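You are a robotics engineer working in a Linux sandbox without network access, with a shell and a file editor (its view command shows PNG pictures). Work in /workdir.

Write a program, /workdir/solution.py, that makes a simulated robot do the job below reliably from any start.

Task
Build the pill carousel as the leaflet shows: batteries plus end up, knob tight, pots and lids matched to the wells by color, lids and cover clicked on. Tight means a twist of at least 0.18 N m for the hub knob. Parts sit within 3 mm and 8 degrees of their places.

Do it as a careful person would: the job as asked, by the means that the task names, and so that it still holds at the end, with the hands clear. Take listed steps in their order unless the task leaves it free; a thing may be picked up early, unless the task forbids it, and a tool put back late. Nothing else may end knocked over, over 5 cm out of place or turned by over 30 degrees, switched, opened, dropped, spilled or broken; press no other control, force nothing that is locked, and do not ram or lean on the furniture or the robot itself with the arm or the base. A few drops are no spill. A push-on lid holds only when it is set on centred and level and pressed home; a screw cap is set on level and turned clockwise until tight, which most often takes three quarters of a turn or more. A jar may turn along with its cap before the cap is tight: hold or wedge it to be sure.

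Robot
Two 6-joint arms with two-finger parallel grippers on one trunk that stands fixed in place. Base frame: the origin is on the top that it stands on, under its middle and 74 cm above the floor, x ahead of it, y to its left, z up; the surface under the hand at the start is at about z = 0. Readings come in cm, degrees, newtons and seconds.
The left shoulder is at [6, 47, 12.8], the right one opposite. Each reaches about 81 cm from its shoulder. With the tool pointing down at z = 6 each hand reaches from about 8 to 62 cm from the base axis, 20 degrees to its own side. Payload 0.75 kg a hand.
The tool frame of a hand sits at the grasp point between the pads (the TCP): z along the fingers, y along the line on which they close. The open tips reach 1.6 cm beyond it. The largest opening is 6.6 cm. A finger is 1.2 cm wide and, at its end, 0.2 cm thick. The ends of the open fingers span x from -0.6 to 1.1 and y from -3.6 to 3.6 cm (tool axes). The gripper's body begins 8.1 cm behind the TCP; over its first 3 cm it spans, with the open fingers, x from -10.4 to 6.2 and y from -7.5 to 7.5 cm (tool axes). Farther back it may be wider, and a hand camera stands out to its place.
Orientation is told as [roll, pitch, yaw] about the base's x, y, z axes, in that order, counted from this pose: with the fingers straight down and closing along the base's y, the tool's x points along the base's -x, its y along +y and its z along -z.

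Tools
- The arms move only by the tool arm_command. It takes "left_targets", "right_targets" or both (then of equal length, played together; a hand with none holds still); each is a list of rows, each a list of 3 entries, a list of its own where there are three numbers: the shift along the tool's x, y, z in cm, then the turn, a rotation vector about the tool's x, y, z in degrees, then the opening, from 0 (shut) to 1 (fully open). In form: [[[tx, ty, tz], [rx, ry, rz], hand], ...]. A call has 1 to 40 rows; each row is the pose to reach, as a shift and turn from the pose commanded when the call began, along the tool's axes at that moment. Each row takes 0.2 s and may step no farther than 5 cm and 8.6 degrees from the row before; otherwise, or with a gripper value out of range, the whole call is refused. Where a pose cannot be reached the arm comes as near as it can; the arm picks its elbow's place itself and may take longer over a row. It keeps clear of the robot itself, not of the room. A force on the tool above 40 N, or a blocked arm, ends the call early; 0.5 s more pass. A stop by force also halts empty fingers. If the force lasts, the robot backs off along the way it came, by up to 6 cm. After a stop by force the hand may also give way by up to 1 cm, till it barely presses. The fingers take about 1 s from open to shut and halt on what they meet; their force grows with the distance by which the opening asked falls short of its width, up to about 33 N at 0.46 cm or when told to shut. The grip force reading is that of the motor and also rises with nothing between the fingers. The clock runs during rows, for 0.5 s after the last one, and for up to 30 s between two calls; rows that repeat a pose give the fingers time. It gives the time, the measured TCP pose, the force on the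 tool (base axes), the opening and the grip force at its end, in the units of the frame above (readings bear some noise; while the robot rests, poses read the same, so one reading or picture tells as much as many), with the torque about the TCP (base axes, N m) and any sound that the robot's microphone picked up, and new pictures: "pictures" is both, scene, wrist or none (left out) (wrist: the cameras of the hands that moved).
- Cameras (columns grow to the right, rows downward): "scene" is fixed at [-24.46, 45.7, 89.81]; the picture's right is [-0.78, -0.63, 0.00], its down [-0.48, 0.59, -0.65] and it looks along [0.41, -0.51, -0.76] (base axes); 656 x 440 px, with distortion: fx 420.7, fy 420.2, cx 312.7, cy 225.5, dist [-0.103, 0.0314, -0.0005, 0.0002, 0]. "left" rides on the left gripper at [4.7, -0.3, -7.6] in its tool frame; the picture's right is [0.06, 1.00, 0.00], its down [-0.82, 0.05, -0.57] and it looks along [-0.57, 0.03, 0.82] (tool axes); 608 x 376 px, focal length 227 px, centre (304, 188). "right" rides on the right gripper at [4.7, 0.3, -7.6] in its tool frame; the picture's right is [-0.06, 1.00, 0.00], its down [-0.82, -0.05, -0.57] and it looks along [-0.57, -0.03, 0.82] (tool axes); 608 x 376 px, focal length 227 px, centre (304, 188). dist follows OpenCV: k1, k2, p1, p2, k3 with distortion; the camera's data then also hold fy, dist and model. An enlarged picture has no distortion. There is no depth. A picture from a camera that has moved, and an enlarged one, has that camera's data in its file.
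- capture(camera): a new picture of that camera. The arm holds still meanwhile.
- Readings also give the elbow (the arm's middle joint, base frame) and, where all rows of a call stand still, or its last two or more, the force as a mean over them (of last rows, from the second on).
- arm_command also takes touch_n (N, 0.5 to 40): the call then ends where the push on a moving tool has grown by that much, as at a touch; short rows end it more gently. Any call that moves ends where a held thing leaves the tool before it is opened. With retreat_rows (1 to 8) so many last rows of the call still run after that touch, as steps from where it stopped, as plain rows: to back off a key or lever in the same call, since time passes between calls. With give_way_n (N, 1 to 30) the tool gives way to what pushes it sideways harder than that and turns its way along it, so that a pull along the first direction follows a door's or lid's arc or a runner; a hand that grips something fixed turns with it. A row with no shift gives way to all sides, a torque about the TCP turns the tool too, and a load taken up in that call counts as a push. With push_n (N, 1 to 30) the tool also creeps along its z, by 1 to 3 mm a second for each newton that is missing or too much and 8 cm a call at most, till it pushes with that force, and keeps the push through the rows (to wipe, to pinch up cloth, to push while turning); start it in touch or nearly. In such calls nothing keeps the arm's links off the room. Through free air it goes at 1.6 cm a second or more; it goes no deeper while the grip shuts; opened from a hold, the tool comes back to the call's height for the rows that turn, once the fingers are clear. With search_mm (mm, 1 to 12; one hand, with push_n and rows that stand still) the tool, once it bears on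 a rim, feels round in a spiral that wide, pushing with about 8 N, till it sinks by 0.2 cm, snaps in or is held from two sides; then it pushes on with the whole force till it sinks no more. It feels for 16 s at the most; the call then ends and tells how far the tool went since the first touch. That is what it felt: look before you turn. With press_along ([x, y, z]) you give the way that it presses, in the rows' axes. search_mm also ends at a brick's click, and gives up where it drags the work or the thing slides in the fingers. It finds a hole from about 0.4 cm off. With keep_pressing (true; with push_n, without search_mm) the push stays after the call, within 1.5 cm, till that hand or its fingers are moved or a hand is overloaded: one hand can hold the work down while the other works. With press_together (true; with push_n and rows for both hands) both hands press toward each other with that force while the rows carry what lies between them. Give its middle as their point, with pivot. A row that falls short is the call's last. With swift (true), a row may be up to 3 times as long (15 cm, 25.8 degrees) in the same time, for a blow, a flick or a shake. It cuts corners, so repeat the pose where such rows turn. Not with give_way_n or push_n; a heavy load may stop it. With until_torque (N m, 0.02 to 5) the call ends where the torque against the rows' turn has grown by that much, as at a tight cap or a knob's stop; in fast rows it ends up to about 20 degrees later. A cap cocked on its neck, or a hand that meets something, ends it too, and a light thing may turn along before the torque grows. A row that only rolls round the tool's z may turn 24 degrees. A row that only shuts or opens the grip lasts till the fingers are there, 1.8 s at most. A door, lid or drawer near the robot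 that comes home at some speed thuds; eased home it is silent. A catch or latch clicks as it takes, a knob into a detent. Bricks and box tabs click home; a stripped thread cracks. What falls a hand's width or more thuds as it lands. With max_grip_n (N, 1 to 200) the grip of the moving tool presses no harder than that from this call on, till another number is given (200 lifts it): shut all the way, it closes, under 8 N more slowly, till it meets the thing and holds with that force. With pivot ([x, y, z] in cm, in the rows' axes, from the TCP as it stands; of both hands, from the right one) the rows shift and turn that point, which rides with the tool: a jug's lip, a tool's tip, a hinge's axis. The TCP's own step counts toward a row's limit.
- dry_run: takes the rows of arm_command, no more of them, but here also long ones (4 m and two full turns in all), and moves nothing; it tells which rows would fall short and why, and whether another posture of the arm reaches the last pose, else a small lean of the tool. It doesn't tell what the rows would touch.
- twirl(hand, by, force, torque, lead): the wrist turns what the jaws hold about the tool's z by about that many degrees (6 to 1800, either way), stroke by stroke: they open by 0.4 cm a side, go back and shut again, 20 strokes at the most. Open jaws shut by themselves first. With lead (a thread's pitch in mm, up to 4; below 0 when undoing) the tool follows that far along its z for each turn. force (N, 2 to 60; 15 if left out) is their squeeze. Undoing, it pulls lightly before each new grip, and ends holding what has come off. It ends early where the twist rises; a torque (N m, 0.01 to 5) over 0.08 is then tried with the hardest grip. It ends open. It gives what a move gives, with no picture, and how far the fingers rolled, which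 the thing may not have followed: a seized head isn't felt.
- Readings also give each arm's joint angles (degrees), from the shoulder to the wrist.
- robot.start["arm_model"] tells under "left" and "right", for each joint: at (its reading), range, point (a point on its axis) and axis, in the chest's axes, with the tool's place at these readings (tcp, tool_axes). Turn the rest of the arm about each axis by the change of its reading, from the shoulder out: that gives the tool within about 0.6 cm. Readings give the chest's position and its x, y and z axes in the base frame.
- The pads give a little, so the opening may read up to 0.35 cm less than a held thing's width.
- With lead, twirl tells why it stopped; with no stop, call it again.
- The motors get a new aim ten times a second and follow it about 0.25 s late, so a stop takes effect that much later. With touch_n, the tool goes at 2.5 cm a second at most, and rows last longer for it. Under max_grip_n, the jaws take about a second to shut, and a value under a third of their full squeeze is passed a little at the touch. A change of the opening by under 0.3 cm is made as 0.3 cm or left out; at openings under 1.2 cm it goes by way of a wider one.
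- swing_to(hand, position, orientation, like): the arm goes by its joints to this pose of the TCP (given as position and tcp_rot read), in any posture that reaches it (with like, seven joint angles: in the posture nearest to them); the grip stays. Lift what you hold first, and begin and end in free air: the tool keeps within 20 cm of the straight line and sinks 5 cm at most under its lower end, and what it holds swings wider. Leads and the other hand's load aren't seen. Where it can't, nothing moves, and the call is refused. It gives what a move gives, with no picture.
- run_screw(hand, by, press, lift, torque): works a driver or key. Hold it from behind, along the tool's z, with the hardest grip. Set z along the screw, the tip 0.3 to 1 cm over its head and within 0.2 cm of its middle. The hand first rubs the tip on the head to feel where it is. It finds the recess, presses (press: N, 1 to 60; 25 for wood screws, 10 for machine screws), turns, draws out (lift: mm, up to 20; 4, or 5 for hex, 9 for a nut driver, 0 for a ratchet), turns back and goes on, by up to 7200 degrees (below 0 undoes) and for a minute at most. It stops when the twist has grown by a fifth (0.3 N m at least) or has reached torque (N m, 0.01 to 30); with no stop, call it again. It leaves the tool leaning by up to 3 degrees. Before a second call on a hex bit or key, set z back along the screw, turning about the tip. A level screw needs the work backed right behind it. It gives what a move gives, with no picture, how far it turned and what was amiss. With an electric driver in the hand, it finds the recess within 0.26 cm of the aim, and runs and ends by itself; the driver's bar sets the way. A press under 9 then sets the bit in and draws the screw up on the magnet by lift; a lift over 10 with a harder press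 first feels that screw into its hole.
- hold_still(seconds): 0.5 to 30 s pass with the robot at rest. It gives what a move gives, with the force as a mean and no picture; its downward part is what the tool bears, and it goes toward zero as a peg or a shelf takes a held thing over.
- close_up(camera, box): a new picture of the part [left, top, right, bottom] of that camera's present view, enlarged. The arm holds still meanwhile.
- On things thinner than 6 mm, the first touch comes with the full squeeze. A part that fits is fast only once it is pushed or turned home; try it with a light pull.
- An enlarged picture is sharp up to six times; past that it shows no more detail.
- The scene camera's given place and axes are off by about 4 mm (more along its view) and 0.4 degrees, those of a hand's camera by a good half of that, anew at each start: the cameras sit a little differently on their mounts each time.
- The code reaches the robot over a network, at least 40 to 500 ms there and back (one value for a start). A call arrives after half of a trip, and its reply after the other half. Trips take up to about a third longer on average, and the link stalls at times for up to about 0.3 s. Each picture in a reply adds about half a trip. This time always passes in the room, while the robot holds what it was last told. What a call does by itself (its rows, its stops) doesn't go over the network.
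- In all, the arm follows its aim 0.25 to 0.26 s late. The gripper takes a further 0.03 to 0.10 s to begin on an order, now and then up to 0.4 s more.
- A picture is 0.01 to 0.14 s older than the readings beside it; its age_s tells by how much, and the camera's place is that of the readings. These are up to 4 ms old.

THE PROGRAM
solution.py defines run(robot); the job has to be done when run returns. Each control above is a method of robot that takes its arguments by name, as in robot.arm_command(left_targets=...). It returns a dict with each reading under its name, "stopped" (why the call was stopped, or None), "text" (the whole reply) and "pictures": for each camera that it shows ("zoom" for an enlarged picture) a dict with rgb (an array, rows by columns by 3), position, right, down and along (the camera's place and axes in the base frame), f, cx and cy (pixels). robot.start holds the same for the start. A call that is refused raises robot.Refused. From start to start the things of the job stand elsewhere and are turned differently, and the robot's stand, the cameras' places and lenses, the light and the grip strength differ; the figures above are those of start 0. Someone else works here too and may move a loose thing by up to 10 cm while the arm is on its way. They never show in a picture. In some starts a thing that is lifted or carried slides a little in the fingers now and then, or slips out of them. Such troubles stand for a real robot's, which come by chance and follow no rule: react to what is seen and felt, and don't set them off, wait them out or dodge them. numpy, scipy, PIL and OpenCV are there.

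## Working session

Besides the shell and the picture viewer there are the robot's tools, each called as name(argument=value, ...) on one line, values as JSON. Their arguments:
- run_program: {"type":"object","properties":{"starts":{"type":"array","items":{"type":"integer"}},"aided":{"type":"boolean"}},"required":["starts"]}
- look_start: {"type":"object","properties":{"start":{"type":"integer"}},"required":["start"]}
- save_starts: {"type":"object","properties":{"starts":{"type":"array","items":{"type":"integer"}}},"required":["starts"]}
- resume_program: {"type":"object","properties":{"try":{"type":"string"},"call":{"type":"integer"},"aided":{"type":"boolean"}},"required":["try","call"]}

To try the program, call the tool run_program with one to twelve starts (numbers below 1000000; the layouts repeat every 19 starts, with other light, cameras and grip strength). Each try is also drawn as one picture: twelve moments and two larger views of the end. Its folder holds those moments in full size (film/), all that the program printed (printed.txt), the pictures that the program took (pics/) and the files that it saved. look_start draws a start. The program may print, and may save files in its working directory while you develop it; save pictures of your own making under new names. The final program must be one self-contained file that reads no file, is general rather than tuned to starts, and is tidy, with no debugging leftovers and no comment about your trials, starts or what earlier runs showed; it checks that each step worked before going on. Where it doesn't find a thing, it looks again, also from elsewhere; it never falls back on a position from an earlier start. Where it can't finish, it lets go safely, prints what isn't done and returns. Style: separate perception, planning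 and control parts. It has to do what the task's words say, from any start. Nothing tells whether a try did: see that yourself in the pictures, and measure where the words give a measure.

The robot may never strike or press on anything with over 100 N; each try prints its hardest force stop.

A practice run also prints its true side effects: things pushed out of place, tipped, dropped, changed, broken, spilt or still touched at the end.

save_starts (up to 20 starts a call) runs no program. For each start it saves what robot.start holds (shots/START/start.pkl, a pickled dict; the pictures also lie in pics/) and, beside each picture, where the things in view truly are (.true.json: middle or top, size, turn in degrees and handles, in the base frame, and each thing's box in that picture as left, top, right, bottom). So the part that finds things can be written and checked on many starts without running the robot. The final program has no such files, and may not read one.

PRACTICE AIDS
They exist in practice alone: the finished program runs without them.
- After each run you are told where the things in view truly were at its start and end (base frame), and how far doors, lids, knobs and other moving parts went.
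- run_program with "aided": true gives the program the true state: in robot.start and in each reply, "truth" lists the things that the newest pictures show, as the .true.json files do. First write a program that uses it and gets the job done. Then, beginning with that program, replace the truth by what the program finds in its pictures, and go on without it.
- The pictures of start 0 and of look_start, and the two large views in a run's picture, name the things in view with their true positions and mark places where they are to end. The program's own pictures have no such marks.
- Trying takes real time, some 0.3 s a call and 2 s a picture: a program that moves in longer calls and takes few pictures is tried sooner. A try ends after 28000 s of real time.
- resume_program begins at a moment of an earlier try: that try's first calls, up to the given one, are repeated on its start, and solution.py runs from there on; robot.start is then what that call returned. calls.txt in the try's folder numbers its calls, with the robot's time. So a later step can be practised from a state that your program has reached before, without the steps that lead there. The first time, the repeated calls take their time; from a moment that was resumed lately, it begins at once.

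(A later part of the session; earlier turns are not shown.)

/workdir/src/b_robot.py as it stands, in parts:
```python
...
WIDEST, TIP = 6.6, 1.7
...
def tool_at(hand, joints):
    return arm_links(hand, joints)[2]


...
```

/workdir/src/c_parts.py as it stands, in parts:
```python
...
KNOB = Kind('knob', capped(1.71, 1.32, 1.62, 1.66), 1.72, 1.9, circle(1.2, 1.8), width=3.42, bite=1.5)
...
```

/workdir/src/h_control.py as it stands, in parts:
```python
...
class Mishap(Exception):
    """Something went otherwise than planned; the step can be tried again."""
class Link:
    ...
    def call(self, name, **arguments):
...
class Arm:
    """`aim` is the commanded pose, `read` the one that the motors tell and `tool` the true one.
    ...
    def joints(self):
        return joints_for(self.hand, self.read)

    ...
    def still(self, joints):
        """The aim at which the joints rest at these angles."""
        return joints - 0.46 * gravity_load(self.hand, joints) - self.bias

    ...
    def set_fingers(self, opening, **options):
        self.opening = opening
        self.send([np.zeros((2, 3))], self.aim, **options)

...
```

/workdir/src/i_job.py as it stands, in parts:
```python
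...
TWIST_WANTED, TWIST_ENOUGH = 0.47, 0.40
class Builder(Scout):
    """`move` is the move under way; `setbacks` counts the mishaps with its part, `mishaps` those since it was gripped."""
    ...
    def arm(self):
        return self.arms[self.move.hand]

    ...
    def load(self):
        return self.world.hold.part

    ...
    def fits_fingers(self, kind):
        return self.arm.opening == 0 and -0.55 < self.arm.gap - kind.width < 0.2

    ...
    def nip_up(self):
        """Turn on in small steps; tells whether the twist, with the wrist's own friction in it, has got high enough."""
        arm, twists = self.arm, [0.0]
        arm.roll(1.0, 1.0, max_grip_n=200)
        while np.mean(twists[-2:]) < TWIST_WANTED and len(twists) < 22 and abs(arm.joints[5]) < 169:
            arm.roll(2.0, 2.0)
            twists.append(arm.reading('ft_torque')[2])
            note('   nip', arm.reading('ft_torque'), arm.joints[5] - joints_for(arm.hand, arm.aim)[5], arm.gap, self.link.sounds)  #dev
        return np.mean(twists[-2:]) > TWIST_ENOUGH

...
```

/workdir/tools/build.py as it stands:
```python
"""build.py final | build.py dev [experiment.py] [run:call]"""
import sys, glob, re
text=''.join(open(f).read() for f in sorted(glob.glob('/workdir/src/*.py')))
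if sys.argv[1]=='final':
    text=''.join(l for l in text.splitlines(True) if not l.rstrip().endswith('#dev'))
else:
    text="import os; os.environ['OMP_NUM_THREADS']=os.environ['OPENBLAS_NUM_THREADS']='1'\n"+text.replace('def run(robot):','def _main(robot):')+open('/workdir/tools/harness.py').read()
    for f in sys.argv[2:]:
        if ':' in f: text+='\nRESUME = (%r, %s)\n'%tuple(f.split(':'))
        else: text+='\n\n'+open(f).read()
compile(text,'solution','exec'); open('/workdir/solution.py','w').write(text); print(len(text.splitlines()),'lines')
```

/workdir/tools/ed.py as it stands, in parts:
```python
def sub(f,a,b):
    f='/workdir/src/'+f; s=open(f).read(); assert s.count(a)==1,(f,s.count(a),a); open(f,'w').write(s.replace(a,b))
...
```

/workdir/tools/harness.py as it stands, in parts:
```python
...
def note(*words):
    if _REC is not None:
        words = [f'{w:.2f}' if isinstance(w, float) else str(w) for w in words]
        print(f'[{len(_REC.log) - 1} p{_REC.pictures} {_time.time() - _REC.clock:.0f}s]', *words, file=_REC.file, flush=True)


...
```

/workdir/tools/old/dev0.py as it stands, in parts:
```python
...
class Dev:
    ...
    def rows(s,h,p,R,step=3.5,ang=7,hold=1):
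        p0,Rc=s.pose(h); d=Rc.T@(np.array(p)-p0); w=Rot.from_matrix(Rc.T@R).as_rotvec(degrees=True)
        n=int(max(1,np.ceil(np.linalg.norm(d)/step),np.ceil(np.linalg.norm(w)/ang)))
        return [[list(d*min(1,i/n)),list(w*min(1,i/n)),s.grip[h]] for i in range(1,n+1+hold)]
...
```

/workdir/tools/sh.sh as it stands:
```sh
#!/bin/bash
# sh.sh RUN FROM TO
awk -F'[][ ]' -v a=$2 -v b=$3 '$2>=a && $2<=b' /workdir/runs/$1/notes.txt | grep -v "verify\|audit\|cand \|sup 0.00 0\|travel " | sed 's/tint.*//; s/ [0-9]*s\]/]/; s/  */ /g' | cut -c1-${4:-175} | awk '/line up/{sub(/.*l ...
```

```bash
cd /workdir && grep -H "MISHAP" runs/02[0-9]_*/notes.txt | sed 's/runs\///; s/\/notes.txt//' | grep -v "is not where it was" | cut -c1-190; ls exp; cat tools/harness.py
```

```text
020_start19:[144 p42 371s] MISHAP the base was not where it had been heard: snap
020_start19:[150 p44 382s] MISHAP the base was not where it had been heard: snap
020_start19:[156 p46 393s] MISHAP the base was not where it had been heard: snap
020_start19:[273 p61 609s] MISHAP the fingers missed the green pot 
020_start19:[289 p63 631s] MISHAP the fingers missed the green pot 
020_start19:[305 p65 654s] MISHAP the fingers missed the green pot 
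020_start19:[321 p67 675s] MISHAP the fingers missed the green pot 
020_start19:[337 p69 697s] MISHAP the fingers missed the green pot 
020_start19:[353 p71 720s] MISHAP the fingers missed the green pot 
020_start19:[369 p73 744s] MISHAP the fingers missed the green pot 
020_start19:[385 p75 767s] MISHAP the fingers missed the green pot 
020_start19:[401 p77 790s] MISHAP the fingers missed the green pot 
020_start19:[417 p79 812s] MISHAP the fingers missed the green pot 
020_start19:[433 p81 835s] MISHAP the fingers missed the green pot 
020_start19:[449 p83 860s] MISHAP the fingers missed the green pot 
020_start19:[465 p85 885s] MISHAP the fingers missed the green pot 
020_start19:[481 p87 912s] MISHAP the fingers missed the green pot 
020_start20:[54 p23 153s] MISHAP the base was not where it had been 
020_start20:[97 p32 214s] MISHAP the fingers missed the cover 
020_start20:[115 p36 244s] MISHAP the fingers missed the cover 
020_start20:[136 p40 276s] MISHAP the fingers missed the cover 
020_start20:[154 p44 306s] MISHAP the fingers missed the cover 
020_start20:[172 p48 336s] MISHAP the fingers missed the cover 
020_start20:[190 p52 365s] MISHAP the fingers missed the cover 
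020_start20:[207 p56 392s] MISHAP the fingers missed the cover 
020_start20:[227 p60 422s] MISHAP the fingers missed the cover 
020_start20:[247 p64 454s] MISHAP the fingers missed the cover 
020_start20:[268 p68 485s] MISHAP the fingers missed the cover 
020_start20:[289 p72 518s] MISHAP the fingers missed the cover 
020_start20:[309 p76 551s] MISHAP the fingers missed the cover 
020_start20:[326 p81 568s] MISHAP the base was not where it had been 
025_start57:[56 p23 159s] MISHAP the fingers missed the battery 
025_start58:[142 p39 284s] MISHAP the base was not where it had been heard: snap
025_start58:[148 p41 295s] MISHAP the base was not where it had been heard: snap
025_start58:[154 p43 306s] MISHAP the base was not where it had been heard: snap
025_start59:[227 p45 550s] MISHAP stopped in row 1 (left hand): the held thing left the tool; the commanded pose is now the measured one 
025_start60:[92 p30 204s] MISHAP the fingers missed the cover 
025_start66:[154 p41 304s] MISHAP stopped in row 6 (left hand): the held thing left the tool; the commanded pose is now the measured one 
025_start72:[66 p26 186s] MISHAP the battery does not sit in its place 
025_start72:[77 p28 204s] MISHAP the battery has slid in the fingers 
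025_start72:[191 p50 415s] MISHAP the left arm fell short 
027_start78:[224 p46 711s] MISHAP the fingers missed the green pot 
027_start80:[109 p38 503s] MISHAP the fingers missed the cover 
027_start82:[136 p38 491s] MISHAP stopped in row 4 (left hand): the force on the tool passed its limit at 40 N (the readings are from after the stop); the commanded pose is now the measured 
027_start82:[359 p70 987s] MISHAP the fingers missed the orange pot 
027_start82:[685 p125 1707s] MISHAP the purple lid does not go in 
027_start82:[719 p129 1783s] MISHAP the purple lid does not go in 
027_start82:[754 p133 1865s] MISHAP the purple lid does not go in 
027_start84:[83 p27 458s] MISHAP stopped in row 7 (left hand): the held thing left the tool; the commanded pose is now the measured one 
027_start86:[105 p32 354s] MISHAP the cover has slid in the fingers 
027_start86:[109 p33 364s] MISHAP the cover has slid in the fingers 
027_start86:[295 p58 753s] MISHAP the green pot does not go in 
027_start87:[101 p31 370s] MISHAP the fingers missed the cover 
027_start88:[153 p41 497s] MISHAP the fingers missed the wheel 
027_start88:[380 p75 990s] MISHAP the pink pot does not go home 
027_start88:[617 p115 1516s] MISHAP the pink lid does not go in 
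027_start89:[91 p30 336s] MISHAP the fingers missed the cover 
028_start104:[371 p72 943s] MISHAP the pink pot does not go home 
028_start106:[98 p30 337s] MISHAP the fingers missed the cover 
028_start106:[621 p115 1474s] MISHAP the pink lid has slid in the fingers 
028_start107:[53 p21 256s] MISHAP the fingers missed the battery 
028_start110:[184 p53 530s] MISHAP the left arm fell short 
028_start110:[191 p54 539s] MISHAP the left arm fell short 
028_start110:[285 p59 754s] MISHAP stopped in row 1 (left hand): the held thing left the tool; the commanded pose is now the measured one 
028_start98:[164 p43 457s] MISHAP the fingers missed the knob 
e1.py
e2.py
e3.py
e4.py
guard.py
hand.py
knob.py
lid.py
lid2.py
lid3.py
survey.py


# ---------------------------------------------------------------- development harness
import pickle as _pickle, time as _time, traceback as _traceback, os as _os
np.set_printoptions(precision=2, suppress=True, linewidth=200)


class _Recorder:
    def __init__(self, robot):
        self._robot, self.start, self.Refused = robot, robot.start, robot.Refused
        self.log, self.pictures, self.clock = [('start', {}, self._strip(robot.start))], 0, _time.time()
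        self.file = open('notes.txt', 'w')

    def _strip(self, reply):
        kept = dict(reply)
        kept['pictures'] = {k: {a: b for a, b in v.items() if a != 'rgb'} for k, v in (reply.get('pictures') or {}).items()}
        return kept

    def __getattr__(self, name):
        def call(**arguments):
            try:
                reply = getattr(self._robot, name)(**arguments)
            except self.Refused as error:
                self.log.append((name, arguments, {'refused': str(error)}))
                note('REFUSED', name, error)
                raise
            self.log.append((name, arguments, self._strip(reply)))
            self.pictures += bool(reply.get('pictures'))
            if reply.get('stopped'):
                note('STOPPED', reply['stopped'])
            return reply
        return call

    def save(self):
        _pickle.dump(self.log, open('log.pkl', 'wb'))


_REC = None


def note(*words):
    if _REC is not None:
        words = [f'{w:.2f}' if isinstance(w, float) else str(w) for w in words]
        print(f'[{len(_REC.log) - 1} p{_REC.pictures} {_time.time() - _REC.clock:.0f}s]', *words, file=_REC.file, flush=True)


def run(robot):
    global _REC
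    _REC = _Recorder(robot)
    try:
        _main(_REC)
    except Exception:
        note(_traceback.format_exc())
        print('CRASH', _traceback.format_exc()[-150:])
    finally:
        note('END cpu', _time.process_time())
        _REC.save()


RESUME = None


def checkpoint(job, name):
    world = job.world
    index = lambda p: None if p is None else world.parts.index(p)
    state = dict(mean=world.belief.mean, spread=world.belief.spread, parked=job.parked, move=job.move and dict(vars(job.move), take=vars(job.move.take), leave=vars(job.move.leave)),
                 hold=world.hold and dict(vars(world.hold), part=index(world.hold.part)),
                 slots={k if isinstance(k, str) else index(k): v for k, v in world.belief.slots.items()},
                 parts=[{k: index(v) if k == 'carrier' else v for k, v in vars(p).items() if k != 'kind'} for p in world.parts],
                 arms={h: {k: v for k, v in vars(a).items() if k not in ('link', 'belief')} for h, a in job.arms.items()})
    number = len(_REC.log) - 1 + (RESUME[1] if RESUME else 0)
    _pickle.dump(state, open(f'ck_{number}.pkl', 'wb'))
    note('CHECKPOINT', number, name)


def restore(job):
    if RESUME:
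        state, world = _pickle.load(open(f'/workdir/runs/{RESUME[0]}/ck_{RESUME[1]}.pkl', 'rb')), job.world
        world.belief.mean, world.belief.spread, job.parked = state['mean'], state['spread'], state['parked']
        world.belief.slots = {k if isinstance(k, str) else world.parts[k]: v for k, v in state['slots'].items()}
        for part, values in zip(world.parts, state['parts']):
            vars(part).update(values)
            part.carrier = None if values.get('carrier') is None else world.parts[values['carrier']]
        h, m = state.get('hold'), state['move']
        world.hold = h and Hold(**dict(h, part=world.parts[h['part']]))
        job.move = m and Move(**dict(m, take=Grasp(**m['take']), leave=Grasp(**m['leave'])))
        for hand, values in state['arms'].items():
            vars(job.arms[hand]).update(values)
        first = _pickle.load(open(f'/workdir/shots/{int(RESUME[0].split("start")[1].split("_")[0]) % 19}/start.pkl', 'rb'))
        job.eyes.lenses = {source: View(picture) for source, picture in first['pictures'].items()}
```

```bash
cd /workdir && cat src/f_sight.py src/e_belief.py
```

```text
# ======================================================================================
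# Perception: finding the parts, telling their colours and keeping track of them.
# ======================================================================================

HUES = {'red': (1, 5), 'orange': (22, 5), 'yellow': (45, 6), 'green': (124, 22), 'blue': (222, 10), 'purple': (272, 15),
        'pink': (335, 9)}


def colour_cost(seen, colour):
    hue, spread = HUES[colour]
    return 2.0 if seen is None else min(abs(wrap(seen[0] - hue)) / spread, 4.0)


def discord(part, tints):
    """How much more these tints speak for another colour than for the part's."""
    tints = [seen for seen in tints if seen is not None]
    if not part.colour or not tints:
        return 0.0
    costs = {colour: np.mean([colour_cost(seen, colour) for seen in tints]) for colour in COLOURS}
    return costs[part.colour] - min(costs.values())


def looks_like(kind, seen):
    """Whether a tint could be that of this kind of part."""
    if seen is None:
        return False
    hue, saturation, brightness = seen
    if kind in (POT, LID):
        return saturation > 0.15 and min(colour_cost(seen, colour) for colour in COLOURS) < 3
    if kind is BUSHING:
        return 20 < hue < 60 and saturation > 0.52
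    if kind in (BASE, KNOB):
        return brightness < 0.6 and saturation * brightness < 0.17
    return saturation < 0.35 and (kind is BATTERY or brightness > 0.25)


def is_home(kind, offset):
    """Whether a part with this pose relative to its seat counts as being in it, or as ready to be clicked on."""
    if kind in (COVER, LID):
        return np.linalg.norm(offset[:2, 3]) < 0.45 and abs(offset[2, 3]) < 1.0 and tilt_of(offset) < 14
    turned = kind is WHEEL and abs(yaw_of(offset)) > 5
    return np.linalg.norm(offset[:2, 3]) < 0.28 and abs(offset[2, 3]) < 0.3 + 0.8 / kind.radius and tilt_of(offset) < 6 and not turned


@dataclass
class Hold:
    """A part between a hand's fingers, with its pose in the axes of that hand's camera as it was gripped and as last seen."""
    hand: str
    part: Part
    gripped: np.ndarray
    seen: np.ndarray


class World:
    """The parts and what is known of their places."""

    def __init__(self):
        self.belief, self.hold = Belief(), None
        self.leaflet, self.base, self.wheel, self.cover, self.bushing, self.knob = (
            Part(kind) for kind in (LEAFLET, BASE, WHEEL, COVER, BUSHING, KNOB))
        self.batteries = [Part(BATTERY), Part(BATTERY)]
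        self.pots, self.lids = ({colour: Part(kind, colour) for colour in COLOURS} for kind in (POT, LID))
        self.parts = [self.leaflet, self.base, self.wheel, *self.pots.values(), *self.lids.values(), self.cover,
                      *self.batteries, self.knob, self.bushing]

    def pose_of(self, part):
        return self.belief.pose_of(part)

    def seat_pose(self, seat):
        return self.pose_of(seat.carrier) @ seat.offset

    def take_hold(self, hand, part, held):
        self.belief.place(part, self.pose_of(part))
        seen = inverse(self.belief.mount(hand)) @ held
        part.state, self.hold = 'held', Hold(hand, part, seen, seen)

    def held_pose(self):
        """The held part's pose in the tool's axes."""
        return self.belief.mount(self.hold.hand) @ self.hold.seen

    def is_holding(self, hand):
        return self.hold is not None and self.hold.hand == hand

    def lost(self, kind=None):
        return [part for part in self.parts if part.state == 'lost' and kind in (None, part.kind)]

    def solids(self, near, within, but=()):
        """The (shape, pose) pairs of the resting parts around a point."""
        resting = [(part, self.pose_of(part)) for part in self.parts
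                   if part not in but and all(member.state in ('loose', 'fitted') for member in part.stack)]
        return [(part.kind.shape, frame) for part, frame in resting
                if np.linalg.norm(frame[:2, 3] - near[:2]) < within + part.kind.radius + 7 * (part.kind is BASE)]

    def room_at(self, points, but=()):
        """How far points just above the table are from the known things."""
        points = np.c_[points[:, :2], np.full(len(points), 0.2)]
        room = FIXTURES.distances(points)
        for shape, frame in self.solids(points.mean(0), np.ptp(points, axis=0).max() + 12, but):
            room = np.minimum(room, shape.distances(carry(inverse(frame), points)))
        return room


class Eyes:
    """Takes pictures and feeds what they show to the world."""

    def __init__(self, link, world):
        self.link, self.world, self.belief = link, world, world.belief
        self.lenses = {source: View(picture) for source, picture in link.robot.start['pictures'].items()}

    def take(self, source, box=None):
        lens = self.lenses[source]
        box = box or [0, 0, lens.width, lens.height]
        picture = self.link.call('close_up', camera=source, box=[float(value) for value in box])['pictures']['zoom']
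        return self.correct(View(picture, source, self.link.readings.get(f'{source}_finger_gap')))

    def correct(self, view):
        """Bring a view's camera, and the fingers and their load before it, up to date with the belief."""
        view.camera = self.belief.camera(view.source, view.read_camera)
        if view.source in SIDES:
            view.blockers = [(fingers_shape(view.gap), self.tool_of(view))]
        if self.world.is_holding(view.source):
            view.blockers.append((self.world.hold.part.kind.shape, view.camera @ self.world.hold.seen))
        return view

    def tool_of(self, view):
        return view.camera @ inverse(self.belief.mount(view.source))

    def aim_at(self, source, points, tool=None):
        """An enlarged picture that holds these points; a hand's camera needs its tool's pose."""
        lens = self.lenses[source]
        if source in SIDES:
            lens.camera = tool @ self.belief.mount(source)
        size = np.array([lens.width, lens.height], float)
        pixels = np.clip(lens.project(points), 0, size)
        extent = size * np.clip((np.ptp(pixels, axis=0) / size).max(), 0.25, 1)
        corner = np.clip((pixels.min(0) + pixels.max(0) - extent) / 2, 0, size - extent)
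        return self.take(source, [*corner, *(corner + extent)])

    def around(self, part, frame):
        return self.world.solids(frame[:3, 3], part.kind.radius + 5, [part])

    def observe(self, view, part, radius, slack=RESTING, yaws=(0,)):
        """Look for a resting part near its believed place and take in what shows; tells whether it is there."""
        frame = self.world.pose_of(part)
        others = self.around(part, frame)
        fit = match(self.correct(view), part.kind.shape, [spun(frame, yaw) for yaw in yaws], radius, slack, others)
        likely = fit.support > 0.42 and fit.count > 25 and discord(part, [skin_tint(view, part.kind, fit.pose, others)]) < 1.5
        surprise = self.belief.see(view, part, fit) if likely else math.inf
        note('   observe', part, view.source, 'sup', fit.support, fit.count, 'miss', fit.pose[:3, 3] - frame[:3, 3], turn_vector(fit.pose[:3, :3] @ frame[:3, :3].T), 'sur', surprise, 'now', self.belief.state(part), 'tint', skin_tint(view, part.kind, fit.pose, others))  #dev
        return surprise < GATE

    def missing(self, view, parts):
        """Those of the resting parts that ought to show plainly in a view and don't."""
        for part in parts:
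            frame = self.world.pose_of(part)
            others = self.around(part, frame)
            if part.kind.radius > 15 * view.pixel_size(frame[:3, 3]) and share_in_sight(view, part.kind.shape, frame, others) > 0.8:
                fit = match(view, part.kind.shape, [frame], 1.0, RESTING, others)
                note('   audit', part, fit.support, fit.count)  #dev
                if fit.support < 0.35:
                    yield part

    def candidates(self, view, kind, attitude):
        """Fits of this kind of part on the free table, each with its merit."""
        small = min(kind.radius, 2.4)
        for frame, scale in comb(view, kind, attitude, lambda points: self.world.room_at(points) > small - 0.8,
                                 len(self.world.lost(kind)) + 2):
            others = self.world.solids(frame[:3, 3], kind.radius + 5)
            fit = polish(view, kind.shape, frame, scale, (2, 2, 6, 1, 1, 0.6), others)
            fit.tint = skin_tint(view, kind, fit.pose, others)
            merit = fit.support * min(1.0, 0.3 + share_in_sight(view, kind.shape, fit.pose, others)) if fit.count else 0
            if merit > 0.35: note('   cand', kind.name, view.source, 'merit', merit, fit.support, fit.count, fit.pose[:3, 3], yaw_of(fit.pose), fit.tint, looks_like(kind, fit.tint))  #dev
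            if merit > kind.least_merit and looks_like(kind, fit.tint):
                yield merit, view, fit, frame

    def find(self, kind, views, attitude=UPRIGHT):
        """Give the lost parts of a kind the places of the best candidates in these views."""
        lost, chosen, sure = self.world.lost(kind), [], 0
        for view in views:
            if sure < len(lost):
                chosen = sorted(chosen + list(self.candidates(self.correct(view), kind, attitude)), key=lambda found: -found[0])
                chosen = [found for k, found in enumerate(chosen)
                          if all(distance(found[3], other[3]) > 1.6 * max(kind.radius, 2) for other in chosen[:k])]
                sure = sum(found[0] > kind.least_merit + 0.15 for found in chosen)
        costs = np.zeros((len(chosen), len(lost)))
        for row, (merit, _, fit, _) in enumerate(chosen):
            others = self.world.solids(fit.pose[:3, 3], 8)
            tints = [fit.tint, *(skin_tint(self.correct(view), kind, fit.pose, others) for view in views)]
            costs[row] = [discord(part, tints) - 2 * merit for part in lost]
        for row, column in zip(*linear_sum_assignment(np.minimum(costs, 0))):
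            if costs[row, column] < 0:
                self.adopt(lost[column], *chosen[row][1:])

    def adopt(self, part, view, fit, frame):
        """Begin to track a part from a fit and the resting pose that goes with it."""
        if part.kind is WHEEL:
            fit.pose = self.match_wells(view, fit.pose)
        if part.kind is BATTERY and is_lying(frame):
            fit.pose, frame = self.match_ends(view, fit.pose, frame)
        if part.kind.period or is_lying(frame):
            frame = spun(frame, yaw_of(fit.pose) - yaw_of(frame))
        self.belief.place(part, frame, max(2.0, part.kind.radius / 5))
        part.state = 'loose'
        self.belief.see(view, part, fit)
        note('found', part, self.belief.state(part), 'sup', fit.support, fit.tint)  #dev

    def match_wells(self, view, frame):
        """The wheel's pose, turned by whole wells so that their colours agree."""
        rims = [carry(frame, circle(2.14, WELL_RIM, WELLS[colour])) for colour in COLOURS]
        seen = [tint(view, rim[view.shows(rim)]) for rim in rims]
        shift = min(range(7), key=lambda k: sum(min(colour_cost(seen[(i + k) % 7], colour), 4) for i, colour in enumerate(COLOURS)))
        return frame @ standing(0, 0, 0, -shift * 360 / 7)

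    @staticmethod
    def match_ends(view, *frames):
        """These poses of a lying battery, turned end for end if its green end shows where the silver one should."""
        ends = [carry(frames[0], [[0, 0, z] for z in np.linspace(low, low + 1, 8)]) for low in (0.5, 3.5)]
        redness = [np.median(view.sample(view.lab, view.project(end + 0.8 * UP))[:, 1]) for end in ends]
        note('   ends', redness)  #dev
        flip = pose(turn([180, 0, 0]), [0, 0, BATTERY.height]) if redness[0] > redness[1] else UPRIGHT
        return [frame @ flip for frame in frames]

    def calibrate(self, part, views):
        """Learn the errors of the arms and cameras from every view that shows enough of a large part."""
        for view in views:
            frame = self.world.pose_of(part)
            if share_in_sight(self.correct(view), part.kind.shape, frame) > 0.35:
                self.observe(view, part, 3.0, VAGUE, (-4, 0, 4))

    def measure_hold(self, view, margin):
        """Take in how the held part sits between the fingers; tells whether it shows there."""
        hold, tool = self.world.hold, self.tool_of(self.correct(view))
        view.blockers.pop()
        frame, pads = view.camera @ hold.gripped, carry(tool, [0, 0, TIP - 0.5])
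        strays = [pose(None, pads - drop * UP) @ pose(turn(swing * tool[:3, 1])) @ shifted(frame, -pads)
                  for swing in (-30, -20, -10, 0, 10, 20, 30) for drop in (0, 0.8)]
        fit, firm = verify(view, hold.part.kind.shape, frame, self.around(hold.part, frame), strays, margin)
        note('   in hand', hold.part, 'sup', fit.support, fit.count, 'firm' if firm else 'SLID', 'pos', (inverse(tool) @ fit.pose)[:3, 3], 'moved', tool[:3, :3].T @ (fit.pose[:3, 3] - frame[:3, 3]), tool[:3, :3].T @ turn_vector(fit.pose[:3, :3] @ frame[:3, :3].T), 'tint', skin_tint(view, hold.part.kind, fit.pose))  #dev
        if fit.support < 0.36:
            return False
        hold.seen = inverse(view.camera) @ fit.pose
        if not firm or np.linalg.norm(fit.pose[:3, 3] - frame[:3, 3]) > 0.35:
            hold.gripped = hold.seen
        return True

    def measure_seated(self, view, part):
        """The pose of a part that has just been let go, or None if it doesn't show where it was left."""
        frame = self.world.pose_of(part)
        strays = [shifted(frame, lift * UP) for lift in (0, 0.7, 1.4, 2.1)]
        fit, firm = verify(self.correct(view), part.kind.shape, frame, self.around(part, frame), strays)
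        note('   seated', part, 'sup', fit.support, fit.count, firm, fit.pose[:3, 3] - frame[:3, 3], tilt_of(fit.pose))  #dev
        if fit.support < 0.42:
            return None
        if firm and self.belief.see(view, part, fit) < GATE:
            return self.world.pose_of(part)
        return fit.pose


# ======================================================================================
# Perception: one Kalman filter for the arms' errors, the cameras' mounts and the parts' places.
# ======================================================================================

GATE = 7.0


class Belief:
    """An arm's state is its joints' offsets and sag and its camera's turn and shift; a part's is x, y, yaw."""

    ARM_DOUBT = [1.0, 1.0, 1.0, 2.5, 2.5, 4.0] + [0, 0.3, 0.3, 0, 0.8, 0] + [0.2] * 3 + [0.17] * 3
    SCENE_DOUBT = [0.35] * 3 + [0.5] * 3

    def __init__(self):
        self.mean, self.spread, self.slots = np.zeros(0), np.zeros((0, 0)), {}
        for hand in SIDES:
            self.reset(hand, np.zeros(len(self.ARM_DOUBT)), self.ARM_DOUBT)
        self.reset('scene', np.zeros(6), self.SCENE_DOUBT)

    def reset(self, key, mean, doubt):
        if key not in self.slots:
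            self.slots[key] = np.arange(len(mean)) + len(self.mean)
            self.mean, self.spread = np.pad(self.mean, (0, len(mean))), np.pad(self.spread, (0, len(mean)))
        slot = self.slots[key]
        self.mean[slot] = mean
        self.spread[slot] = self.spread[:, slot] = 0
        self.loosen(key, doubt)

    def loosen(self, key, doubt):
        self.spread[self.slots[key], self.slots[key]] += np.square(doubt)

    def state(self, key):
        return self.mean[self.slots[key]]

    def joint_error(self, hand, joints):
        state = self.state(hand)
        return state[:6] + state[6:12] * gravity_load(hand, joints)

    def true_tool(self, hand, read):
        joints = joints_for(hand, read)
        return tool_at(hand, joints + self.joint_error(hand, joints)) @ inverse(tool_at(hand, joints)) @ read

    def read_joints(self, hand, tool):
        joints = joints_for(hand, tool)
        return joints - self.joint_error(hand, joints)

    def mount(self, hand):
        state = self.state(hand)
        return pose(turn(state[12:15]) @ MOUNTS[hand][:3, :3], MOUNTS[hand][:3, 3] + state[15:])

    def camera(self, source, read_camera):
        if source in SIDES:
            return self.true_tool(source, read_camera @ inverse(MOUNTS[source])) @ self.mount(source)
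        state = self.state(source)
        return pose(turn(state[:3]) @ read_camera[:3, :3], read_camera[:3, 3] + state[3:])

    def place(self, part, frame, doubt=1.0, carrier=None):
        """Start afresh on a part that rests at this pose; from now on it moves with its carrier, if it has one."""
        frame = inverse(self.pose_of(carrier)) @ frame if carrier else frame
        part.carrier, part.attitude = carrier, inverse(standing(*frame[:2, 3], 0, yaw_of(frame))) @ frame
        self.reset(part, [*frame[:2, 3], yaw_of(frame)], [doubt, doubt, 10 * doubt])

    def pose_of(self, part):
        x, y, yaw = self.state(part)
        return (self.pose_of(part.carrier) if part.carrier else UPRIGHT) @ standing(x, y, 0, yaw) @ part.attitude

    def unsettle(self, part, shift):
        """Allow that a part's stack has shifted by about so much, and that its members have moved within their play."""
        for member in part.stack:
            self.loosen(member, [0.03, 0.03, 0.8] if member.carrier else [shift, shift, 0.15 + shift])

    def update(self, keys, expect, fit, noise):
        """Take in a fitted pose unless it is too surprising; returns by how many deviations it was."""
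        def miss():
            expected = expect()
            return np.r_[turn_vector(fit.pose[:3, :3] @ expected[:3, :3].T), fit.pose[:3, 3] - expected[:3, 3]]

        residual, jacobian = miss(), np.zeros((6, len(self.mean)))
        for index in np.concatenate([self.slots[key] for key in keys]):
            self.mean[index] += 1e-3
            jacobian[:, index] = (residual - miss()) / 1e-3
            self.mean[index] -= 1e-3
        noise = noise + 4 * np.linalg.inv(fit.information + 1e-5 * np.eye(6))
        weight = np.linalg.inv(jacobian @ self.spread @ jacobian.T + noise)
        surprise = math.sqrt(residual @ weight @ residual)
        if surprise < GATE:
            gain = self.spread @ jacobian.T @ weight / max(1.0, surprise / 4) ** 2
            self.mean += gain @ residual
            self.spread -= gain @ jacobian @ self.spread
            self.spread = (self.spread + self.spread.T) / 2
        return surprise

    def see(self, view, part, fit):
        """Take in a resting part's fit in a view; returns how surprising it was."""
        sight = fit.pose[:3, 3] - view.eye
        noise = np.diag([part.kind.tilt_doubt ** 2] * 3 + [0.02 ** 2] * 3)
        noise[3:, 3:] += np.outer(sight, sight) * part.kind.size_doubt ** 2
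        assumed = view.camera
        return self.update((view.source, *part.stack), lambda: assumed @ inverse(
            self.camera(view.source, view.read_camera)) @ self.pose_of(part), fit, noise)
```

```bash
cd /workdir && tools/sh.sh 027_start84 78 112 200; tools/sh.sh 025_start66 148 175 200; cat > /tmp/s.py <<'E'
import pickle
for d,c in (('027_start84',83),('025_start66',154)):
    log=pickle.load(open(f'/workdir/runs/{d}/log.pkl','rb'))
    for i in (c-1,c):
        n,a,r=log[i]; print(d,i,n,r['time_s'],r['left_position'],r['left_finger_gap'],r['left_finger_force'],r['text'][:200].replace('\n',' | '))
    print([[round(x,1) for x in row[0]] for row in log[c][1]['left_targets'][:10]], len(log[c][1]['left_targets']))
E
python /tmp/s.py
```

```text
[78 p27] observe battery left sup 0.62 129 miss [-0.17 0.05 0.2 ] [ 0.33 -0.42 0. ] sur 0.88 now [13.88 30.93 0.09] 
[80 p27] slide off [-0.02 -0.01 0.07] F [1.5, -2.0, -1.2]
      LU  0 [-0.04 0.02]
[81 p27] slide off [-0.05 0.09 -0.1 ] F [-2.4, 1.3, -1.5]
[82 p27] gripped battery gap 2.48 27.70 off [-0.05 0.1 -0.09]
[83 p27] STOPPED stopped in row 7 (left hand): the held thing left the tool; the commanded pose is now the measured one
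[83 p27] MISHAP stopped in row 7 (left hand): the held thing left the tool; the commanded pose is now the measured one 
[86 p27] slide off [0.03 0. 0.08] F [1.0, -1.4, -0.1]
[86 p27] SEARCH battery [14.97 19.41]
[90 p28] found battery [14.09 27.83 -0.06] sup 0.69 [333.33 0.09 0.39]
[90 p28] MOVE battery left cost 3.13 lean -0.00 twist 6.98 2.38 play 0.90 0.90 stop [16.5 1.5]
[92 p29] observe battery left sup 0.67 131 miss [-0.01 -0. 0.11] [ 0.22 -0.35 -0. ] sur 0.55 now [14.08 27.82 0. ] 
[94 p29] slide off [0.09 0.01 0.04] F [0.8, 0.3, -2.4]
      LU  0 [0.09 0.03]
[95 p29] slide off [-0.05 0.01 -0.01] F [0.3, -1.7, -1.5]
[96 p29] gripped battery gap 2.48 27.90 off [-0.02 0.01 0. ]
[98 p30] in hand battery sup 0.72 237 firm pos [ 0.21 -0.01 4.72] moved [ 0.04 -0.02 0.02] [-0.47 -0.03 -0.01] 
[99 p30] slide off [-0.1 -0.07 -0. ] F [-0.8, 1.9, -1.9]
[102 p30] slide off [-0.04 -0.05 0.35] F [0.6, -3.6, -0.2]
[102 p30] MOVE battery right cost 0.06 lean -0.00 twist -2.16 -7.09 play 0.90 0.90 stop None
[105 p31] observe battery right sup 0.60 128 miss [ 0.07 -0.15 -0.04] [0.15 0.04 0. ] sur 0.37 now [ 16.47 1.26 -14.29] 
[107 p31] slide off [-0.19 0.04 -0.17] F [-0.8, -2.0, -0.6]
      LU  0 [-0.19 0.06]
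[108 p31] slide off [-0.16 0.16 -0.1 ] F [0.7, 3.2, -1.2]
[109 p31] gripped battery gap 2.46 28.00 off [-0.13 0.25 -0.1 ]
[109 p31] tight route -0.18
[111 p32] in hand battery sup 0.64 256 firm pos [ 0.4 -0.15 5.06] moved [-0.03 -0.15 0.47] [-0.01 -0.16 0. ] 
[111 p32] observe base right sup 0.74 195 miss [-0.16 -0. 0.15] [0.05 0.7 0.26] sur 1.39 now [ 34.2 -11.28 -90.82] 
[112 p32] slide off [0.02 0.05 0.14] F [0.1, 0.5, 0.3]
[149 p41] observe wheel left sup 0.72 1287 miss [-0.02 -0.02 -0.03] [ 0.12 0.04 -0.03] sur 0.60 now [ 40.82 34.18 -79.06] 
[151 p41] slide off [ 0.07 -0.09 -0.01] F [3.4, -1.7, -2.2]
      LU  0 [ 0.08 -0.09]
[152 p41] slide off [-0.13 -0.07 -0.06] F [-2.4, 0.4, -1.0]
[153 p41] gripped wheel gap 3.07 23.90 off [-0.18 -0.02 -0.04]
[154 p41] STOPPED stopped in row 6 (left hand): the held thing left the tool; the commanded pose is now the measured one
[154 p41] MISHAP stopped in row 6 (left hand): the held thing left the tool; the commanded pose is now the measured one 
[157 p41] slide off [ 0.11 -0.02 0.8 ] F [-1.1, 1.0, -0.4]
[157 p41] SEARCH wheel [40.57 33.51]
[161 p42] found wheel [ 40.73 34.14 -79.1 ] sup 0.75 [24. 0.13 0.62]
[161 p42] MOVE wheel left cost 0.14 lean -0.00 twist -13.70 7.83 play 0.90 0.90 stop None
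[163 p43] observe base left sup 0.67 177 miss [ 0.04 -0.02 0.04] [ 0.4 0.12 -0.14] sur 0.65 now [ 34.62 9.01 -90.2 ] 
[163 p43] observe bushing left sup 0.70 66 miss [ 0.07 -0.05 -0.19] [ 0.08 -0.46 0. ] sur 0.50 now [ 0.09 0.08 15.26] 
[165 p44] observe wheel left sup 0.73 1281 miss [ 0.01 -0.01 -0.05] [0.13 0.02 0.02] sur 0.91 now [ 40.74 34.14 -79.09] 
[167 p44] slide off [-0.05 -0.05 -0.05] F [-1.3, -0.2, -1.3]
      LU  0 [-0.04 -0.05]
[168 p44] slide off [ 0.03 -0.05 -0.02] F [2.9, -1.3, -1.3]
[169 p44] gripped wheel gap 3.07 24.30 off [ 0.04 -0.04 -0.02]
[171 p45] in hand wheel sup 0.64 879 firm pos [ 0.2 -0.01 3.5 ] moved [-0.06 -0.01 0.02] [-0.09 -0.08 0.12] 
[172 p45] slide off [-0. -0.05 -0.25] F [4.6, -7.1, -0.6]
[173 p46] in hand wheel sup 0.64 878 firm pos [ 0.2 -0.01 3.51] moved [-0.06 -0.01 0.03] [-0.09 -0.05 0.12] 
[174 p46] dip moved [ 0.03 0.05 -0. -0.04 0.06 0.04]
      LU  0 [ 0. -0.06]
[175 p46] dip moved [-0.02 0.14 0.04 0.15 0.04 0.04]
[175 p46] ENTRY wheel 0.55 -0.69 [34.5 9.03 5.31] F [1.4, -2.0, -3.1] stretch 50.56 
027_start84 82 arm_command 208.7 [13.65, 32.15, 4.62] 2.48 27.7 time_s: 208.7 | left_position: [13.65, 32.15, 4.62] | left_tcp_rot: [1.0, 3.3, -57.4] | left_contact_force: [0.8, -1.0, 0.4] | left_mean force: [-0.19, 0.39, -0.8] | left_ft_torque: [-0.14, 0.0, 0.01] | left_fing
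027_start84 83 arm_command 211.5 [15.01, 20.66, 6.68] 0.0 15.6 time_s: 211.5 | left_position: [15.01, 20.66, 6.68] | left_tcp_rot: [1.2, 3.5, -66.2] | left_contact_force: [1.1, -3.6, 0.1] | left_ft_torque: [0.1, 0.08, 0.04] | left_finger_gap: 0.0 | left_finger_force: 15.6 | le
[[-0.1, -0.0, -1.0], [0.0, -0.0, -2.0], [-1.6, -0.8, -2.1], [-4.0, -2.1, -2.2], [-7.0, -3.5, -2.4], [-9.7, -4.9, -2.6], [-12.5, -6.4, -2.8], [-15.4, -7.9, -2.9], [-18.2, -9.3, -3.1], [-21.1, -10.8, -3.3]] 17
025_start66 153 arm_command 331.7 [40.22, 34.27, 3.34] 3.07 23.9 time_s: 331.7 | left_position: [40.22, 34.27, 3.34] | left_tcp_rot: [-0.6, 1.4, -29.7] | left_contact_force: [-0.7, 0.0, -0.5] | left_mean force: [-2.49, 0.26, -0.95] | left_ft_torque: [0.19, 0.09, 0.07] | left_f
025_start66 154 arm_command 334.5 [40.08, 33.67, 13.36] 0.0 17.2 time_s: 334.5 | left_position: [40.08, 33.67, 13.36] | left_tcp_rot: [-0.6, 1.3, -30.3] | left_contact_force: [-2.5, 1.1, -1.5] | left_ft_torque: [0.08, -0.15, 0.09] | left_finger_gap: 0.0 | left_finger_force: 17
[[-0.1, -0.1, -1.4], [-0.1, -0.1, -2.6], [-0.1, -0.1, -4.4], [-0.0, -0.1, -7.1], [0.0, -0.3, -10.3], [-0.4, -2.2, -11.6], [-1.3, -5.2, -10.8], [-2.2, -8.3, -10.8], [-3.0, -11.4, -10.8], [-3.9, -14.5, -10.8]] 20
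```

```bash
cd /workdir && cat > /tmp/e.py <<'E'
from ed import *
sub('i_job', "while np.mean(twists[-2:]) < TWIST_WANTED and len(twists) < 22 and abs(arm.joints[5]) < 169:",
 "while np.mean(twists[-2:]) < TWIST_WANTED and len(twists) < 22 and abs(arm.joints[5]) < 169 and self.fits_fingers(KNOB):")
E
cat tools/ed.py; cat > exp/drop.py <<'E'
_plain_pick, _plain_send = Builder.pick, Arm.send
_drop = dict(armed=None, done=set(), rng=None)
_ROWS = (2, 3, 4)


def _pick(self, part):
    _plain_pick(self, part)
    if _drop['rng'] is None:
        _drop['rng'] = np.random.default_rng(int(self.link.robot.start['pictures']['scene']['rgb'].sum()))
    if part not in _drop['done'] and part.colour in ('', 'green', 'red', 'blue'):
        _drop['done'].add(part)
        _drop['armed'] = part


def _send(self, rows, end, **options):
    part = _drop['armed']
    if part is None or len(rows) < 8:
        return _plain_send(self, rows, end, **options)
    _drop['armed'] = None
    lifts = [(self.aim[:3, :3] @ shift)[2] for shift, _ in rows]
    k = next((i for i, lift in enumerate(lifts) if lift > 1.9), 3) + int(_drop['rng'].integers(0, 2))
    targets = self.targets(rows[:k + 3])
    for row in targets[f'{self.hand}_targets'][k:]:
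        row[2] = min((part.kind.width + 1.0) / WIDEST, 1)
    note('INJECT', part, 'row', k, np.round(lifts[:k + 3], 1))
    self.link.call('arm_command', **targets)
    self.aim, self.drift = tool_at(self.hand, self.still(self.joints)), math.inf
    self.set_fingers(0)
    raise Mishap('injected drop')


Builder.pick, Arm.send = _pick, _send
E
cd tools && PYTHONPATH=. python /tmp/e.py; cd .. && python tools/build.py dev exp/drop.py; grep -n "fits_fingers(KNOB)" src/i_job.py
```

```text
def sub(f,a,b):
    f='/workdir/src/'+f; s=open(f).read(); assert s.count(a)==1,(f,s.count(a),a); open(f,'w').write(s.replace(a,b))
def span(f,a,b,new):
    """replace from a up to (not including) b"""
    f='/workdir/src/'+f; s=open(f).read(); assert s.count(a)==1,(f,s.count(a),a); i=s.index(a); j=s.index(b,i+len(a)) if b else len(s); open(f,'w').write(s[:i]+new+s[j:])
2280 lines
365:            if not self.fits_fingers(KNOB):Traceback (most recent call last):
  File "/tmp/e.py", line 2, in <module>
    sub('i_job', "while np.mean(twists[-2:]) < TWIST_WANTED and len(twists) < 22 and abs(arm.joints[5]) < 169:",
    ~~~^^^^^^^^^^^^^^^^^^^^^^^^^^^^^^^^^^^^^^^^^^^^^^^^^^^^^^^^^^^^^^^^^^^^^^^^^^^^^^^^^^^^^^^^^^^^^^^^^^^^^^^^^
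     "while np.mean(twists[-2:]) < TWIST_WANTED and len(twists) < 22 and abs(arm.joints[5]) < 169 and self.fits_fingers(KNOB):")
     ^^^^^^^^^^^^^^^^^^^^^^^^^^^^^^^^^^^^^^^^^^^^^^^^^^^^^^^^^^^^^^^^^^^^^^^^^^^^^^^^^^^^^^^^^^^^^^^^^^^^^^^^^^^^^^^^^^^^^^^^^^^
  File "/workdir/tools/ed.py", line 2, in sub
    f='/workdir/src/'+f; s=open(f).read(); assert s.count(a)==1,(f,s.count(a),a); open(f,'w').write(s.replace(a,b))
                           ~~~~^^^
FileNotFoundError: [Errno 2] No such file or directory: '/workdir/src/i_job'
```

```bash
cd /workdir && sed -i "s/sub('i_job'/sub('i_job.py'/" /tmp/e.py && cd tools && PYTHONPATH=. python /tmp/e.py; cd .. && python tools/build.py dev exp/drop.py; grep -n "fits_fingers(KNOB)" src/i_job.py
```

```text
2280 lines
365:            if not self.fits_fingers(KNOB):
373:        while np.mean(twists[-2:]) < TWIST_WANTED and len(twists) < 22 and abs(arm.joints[5]) < 169 and self.fits_fingers(KNOB):
```

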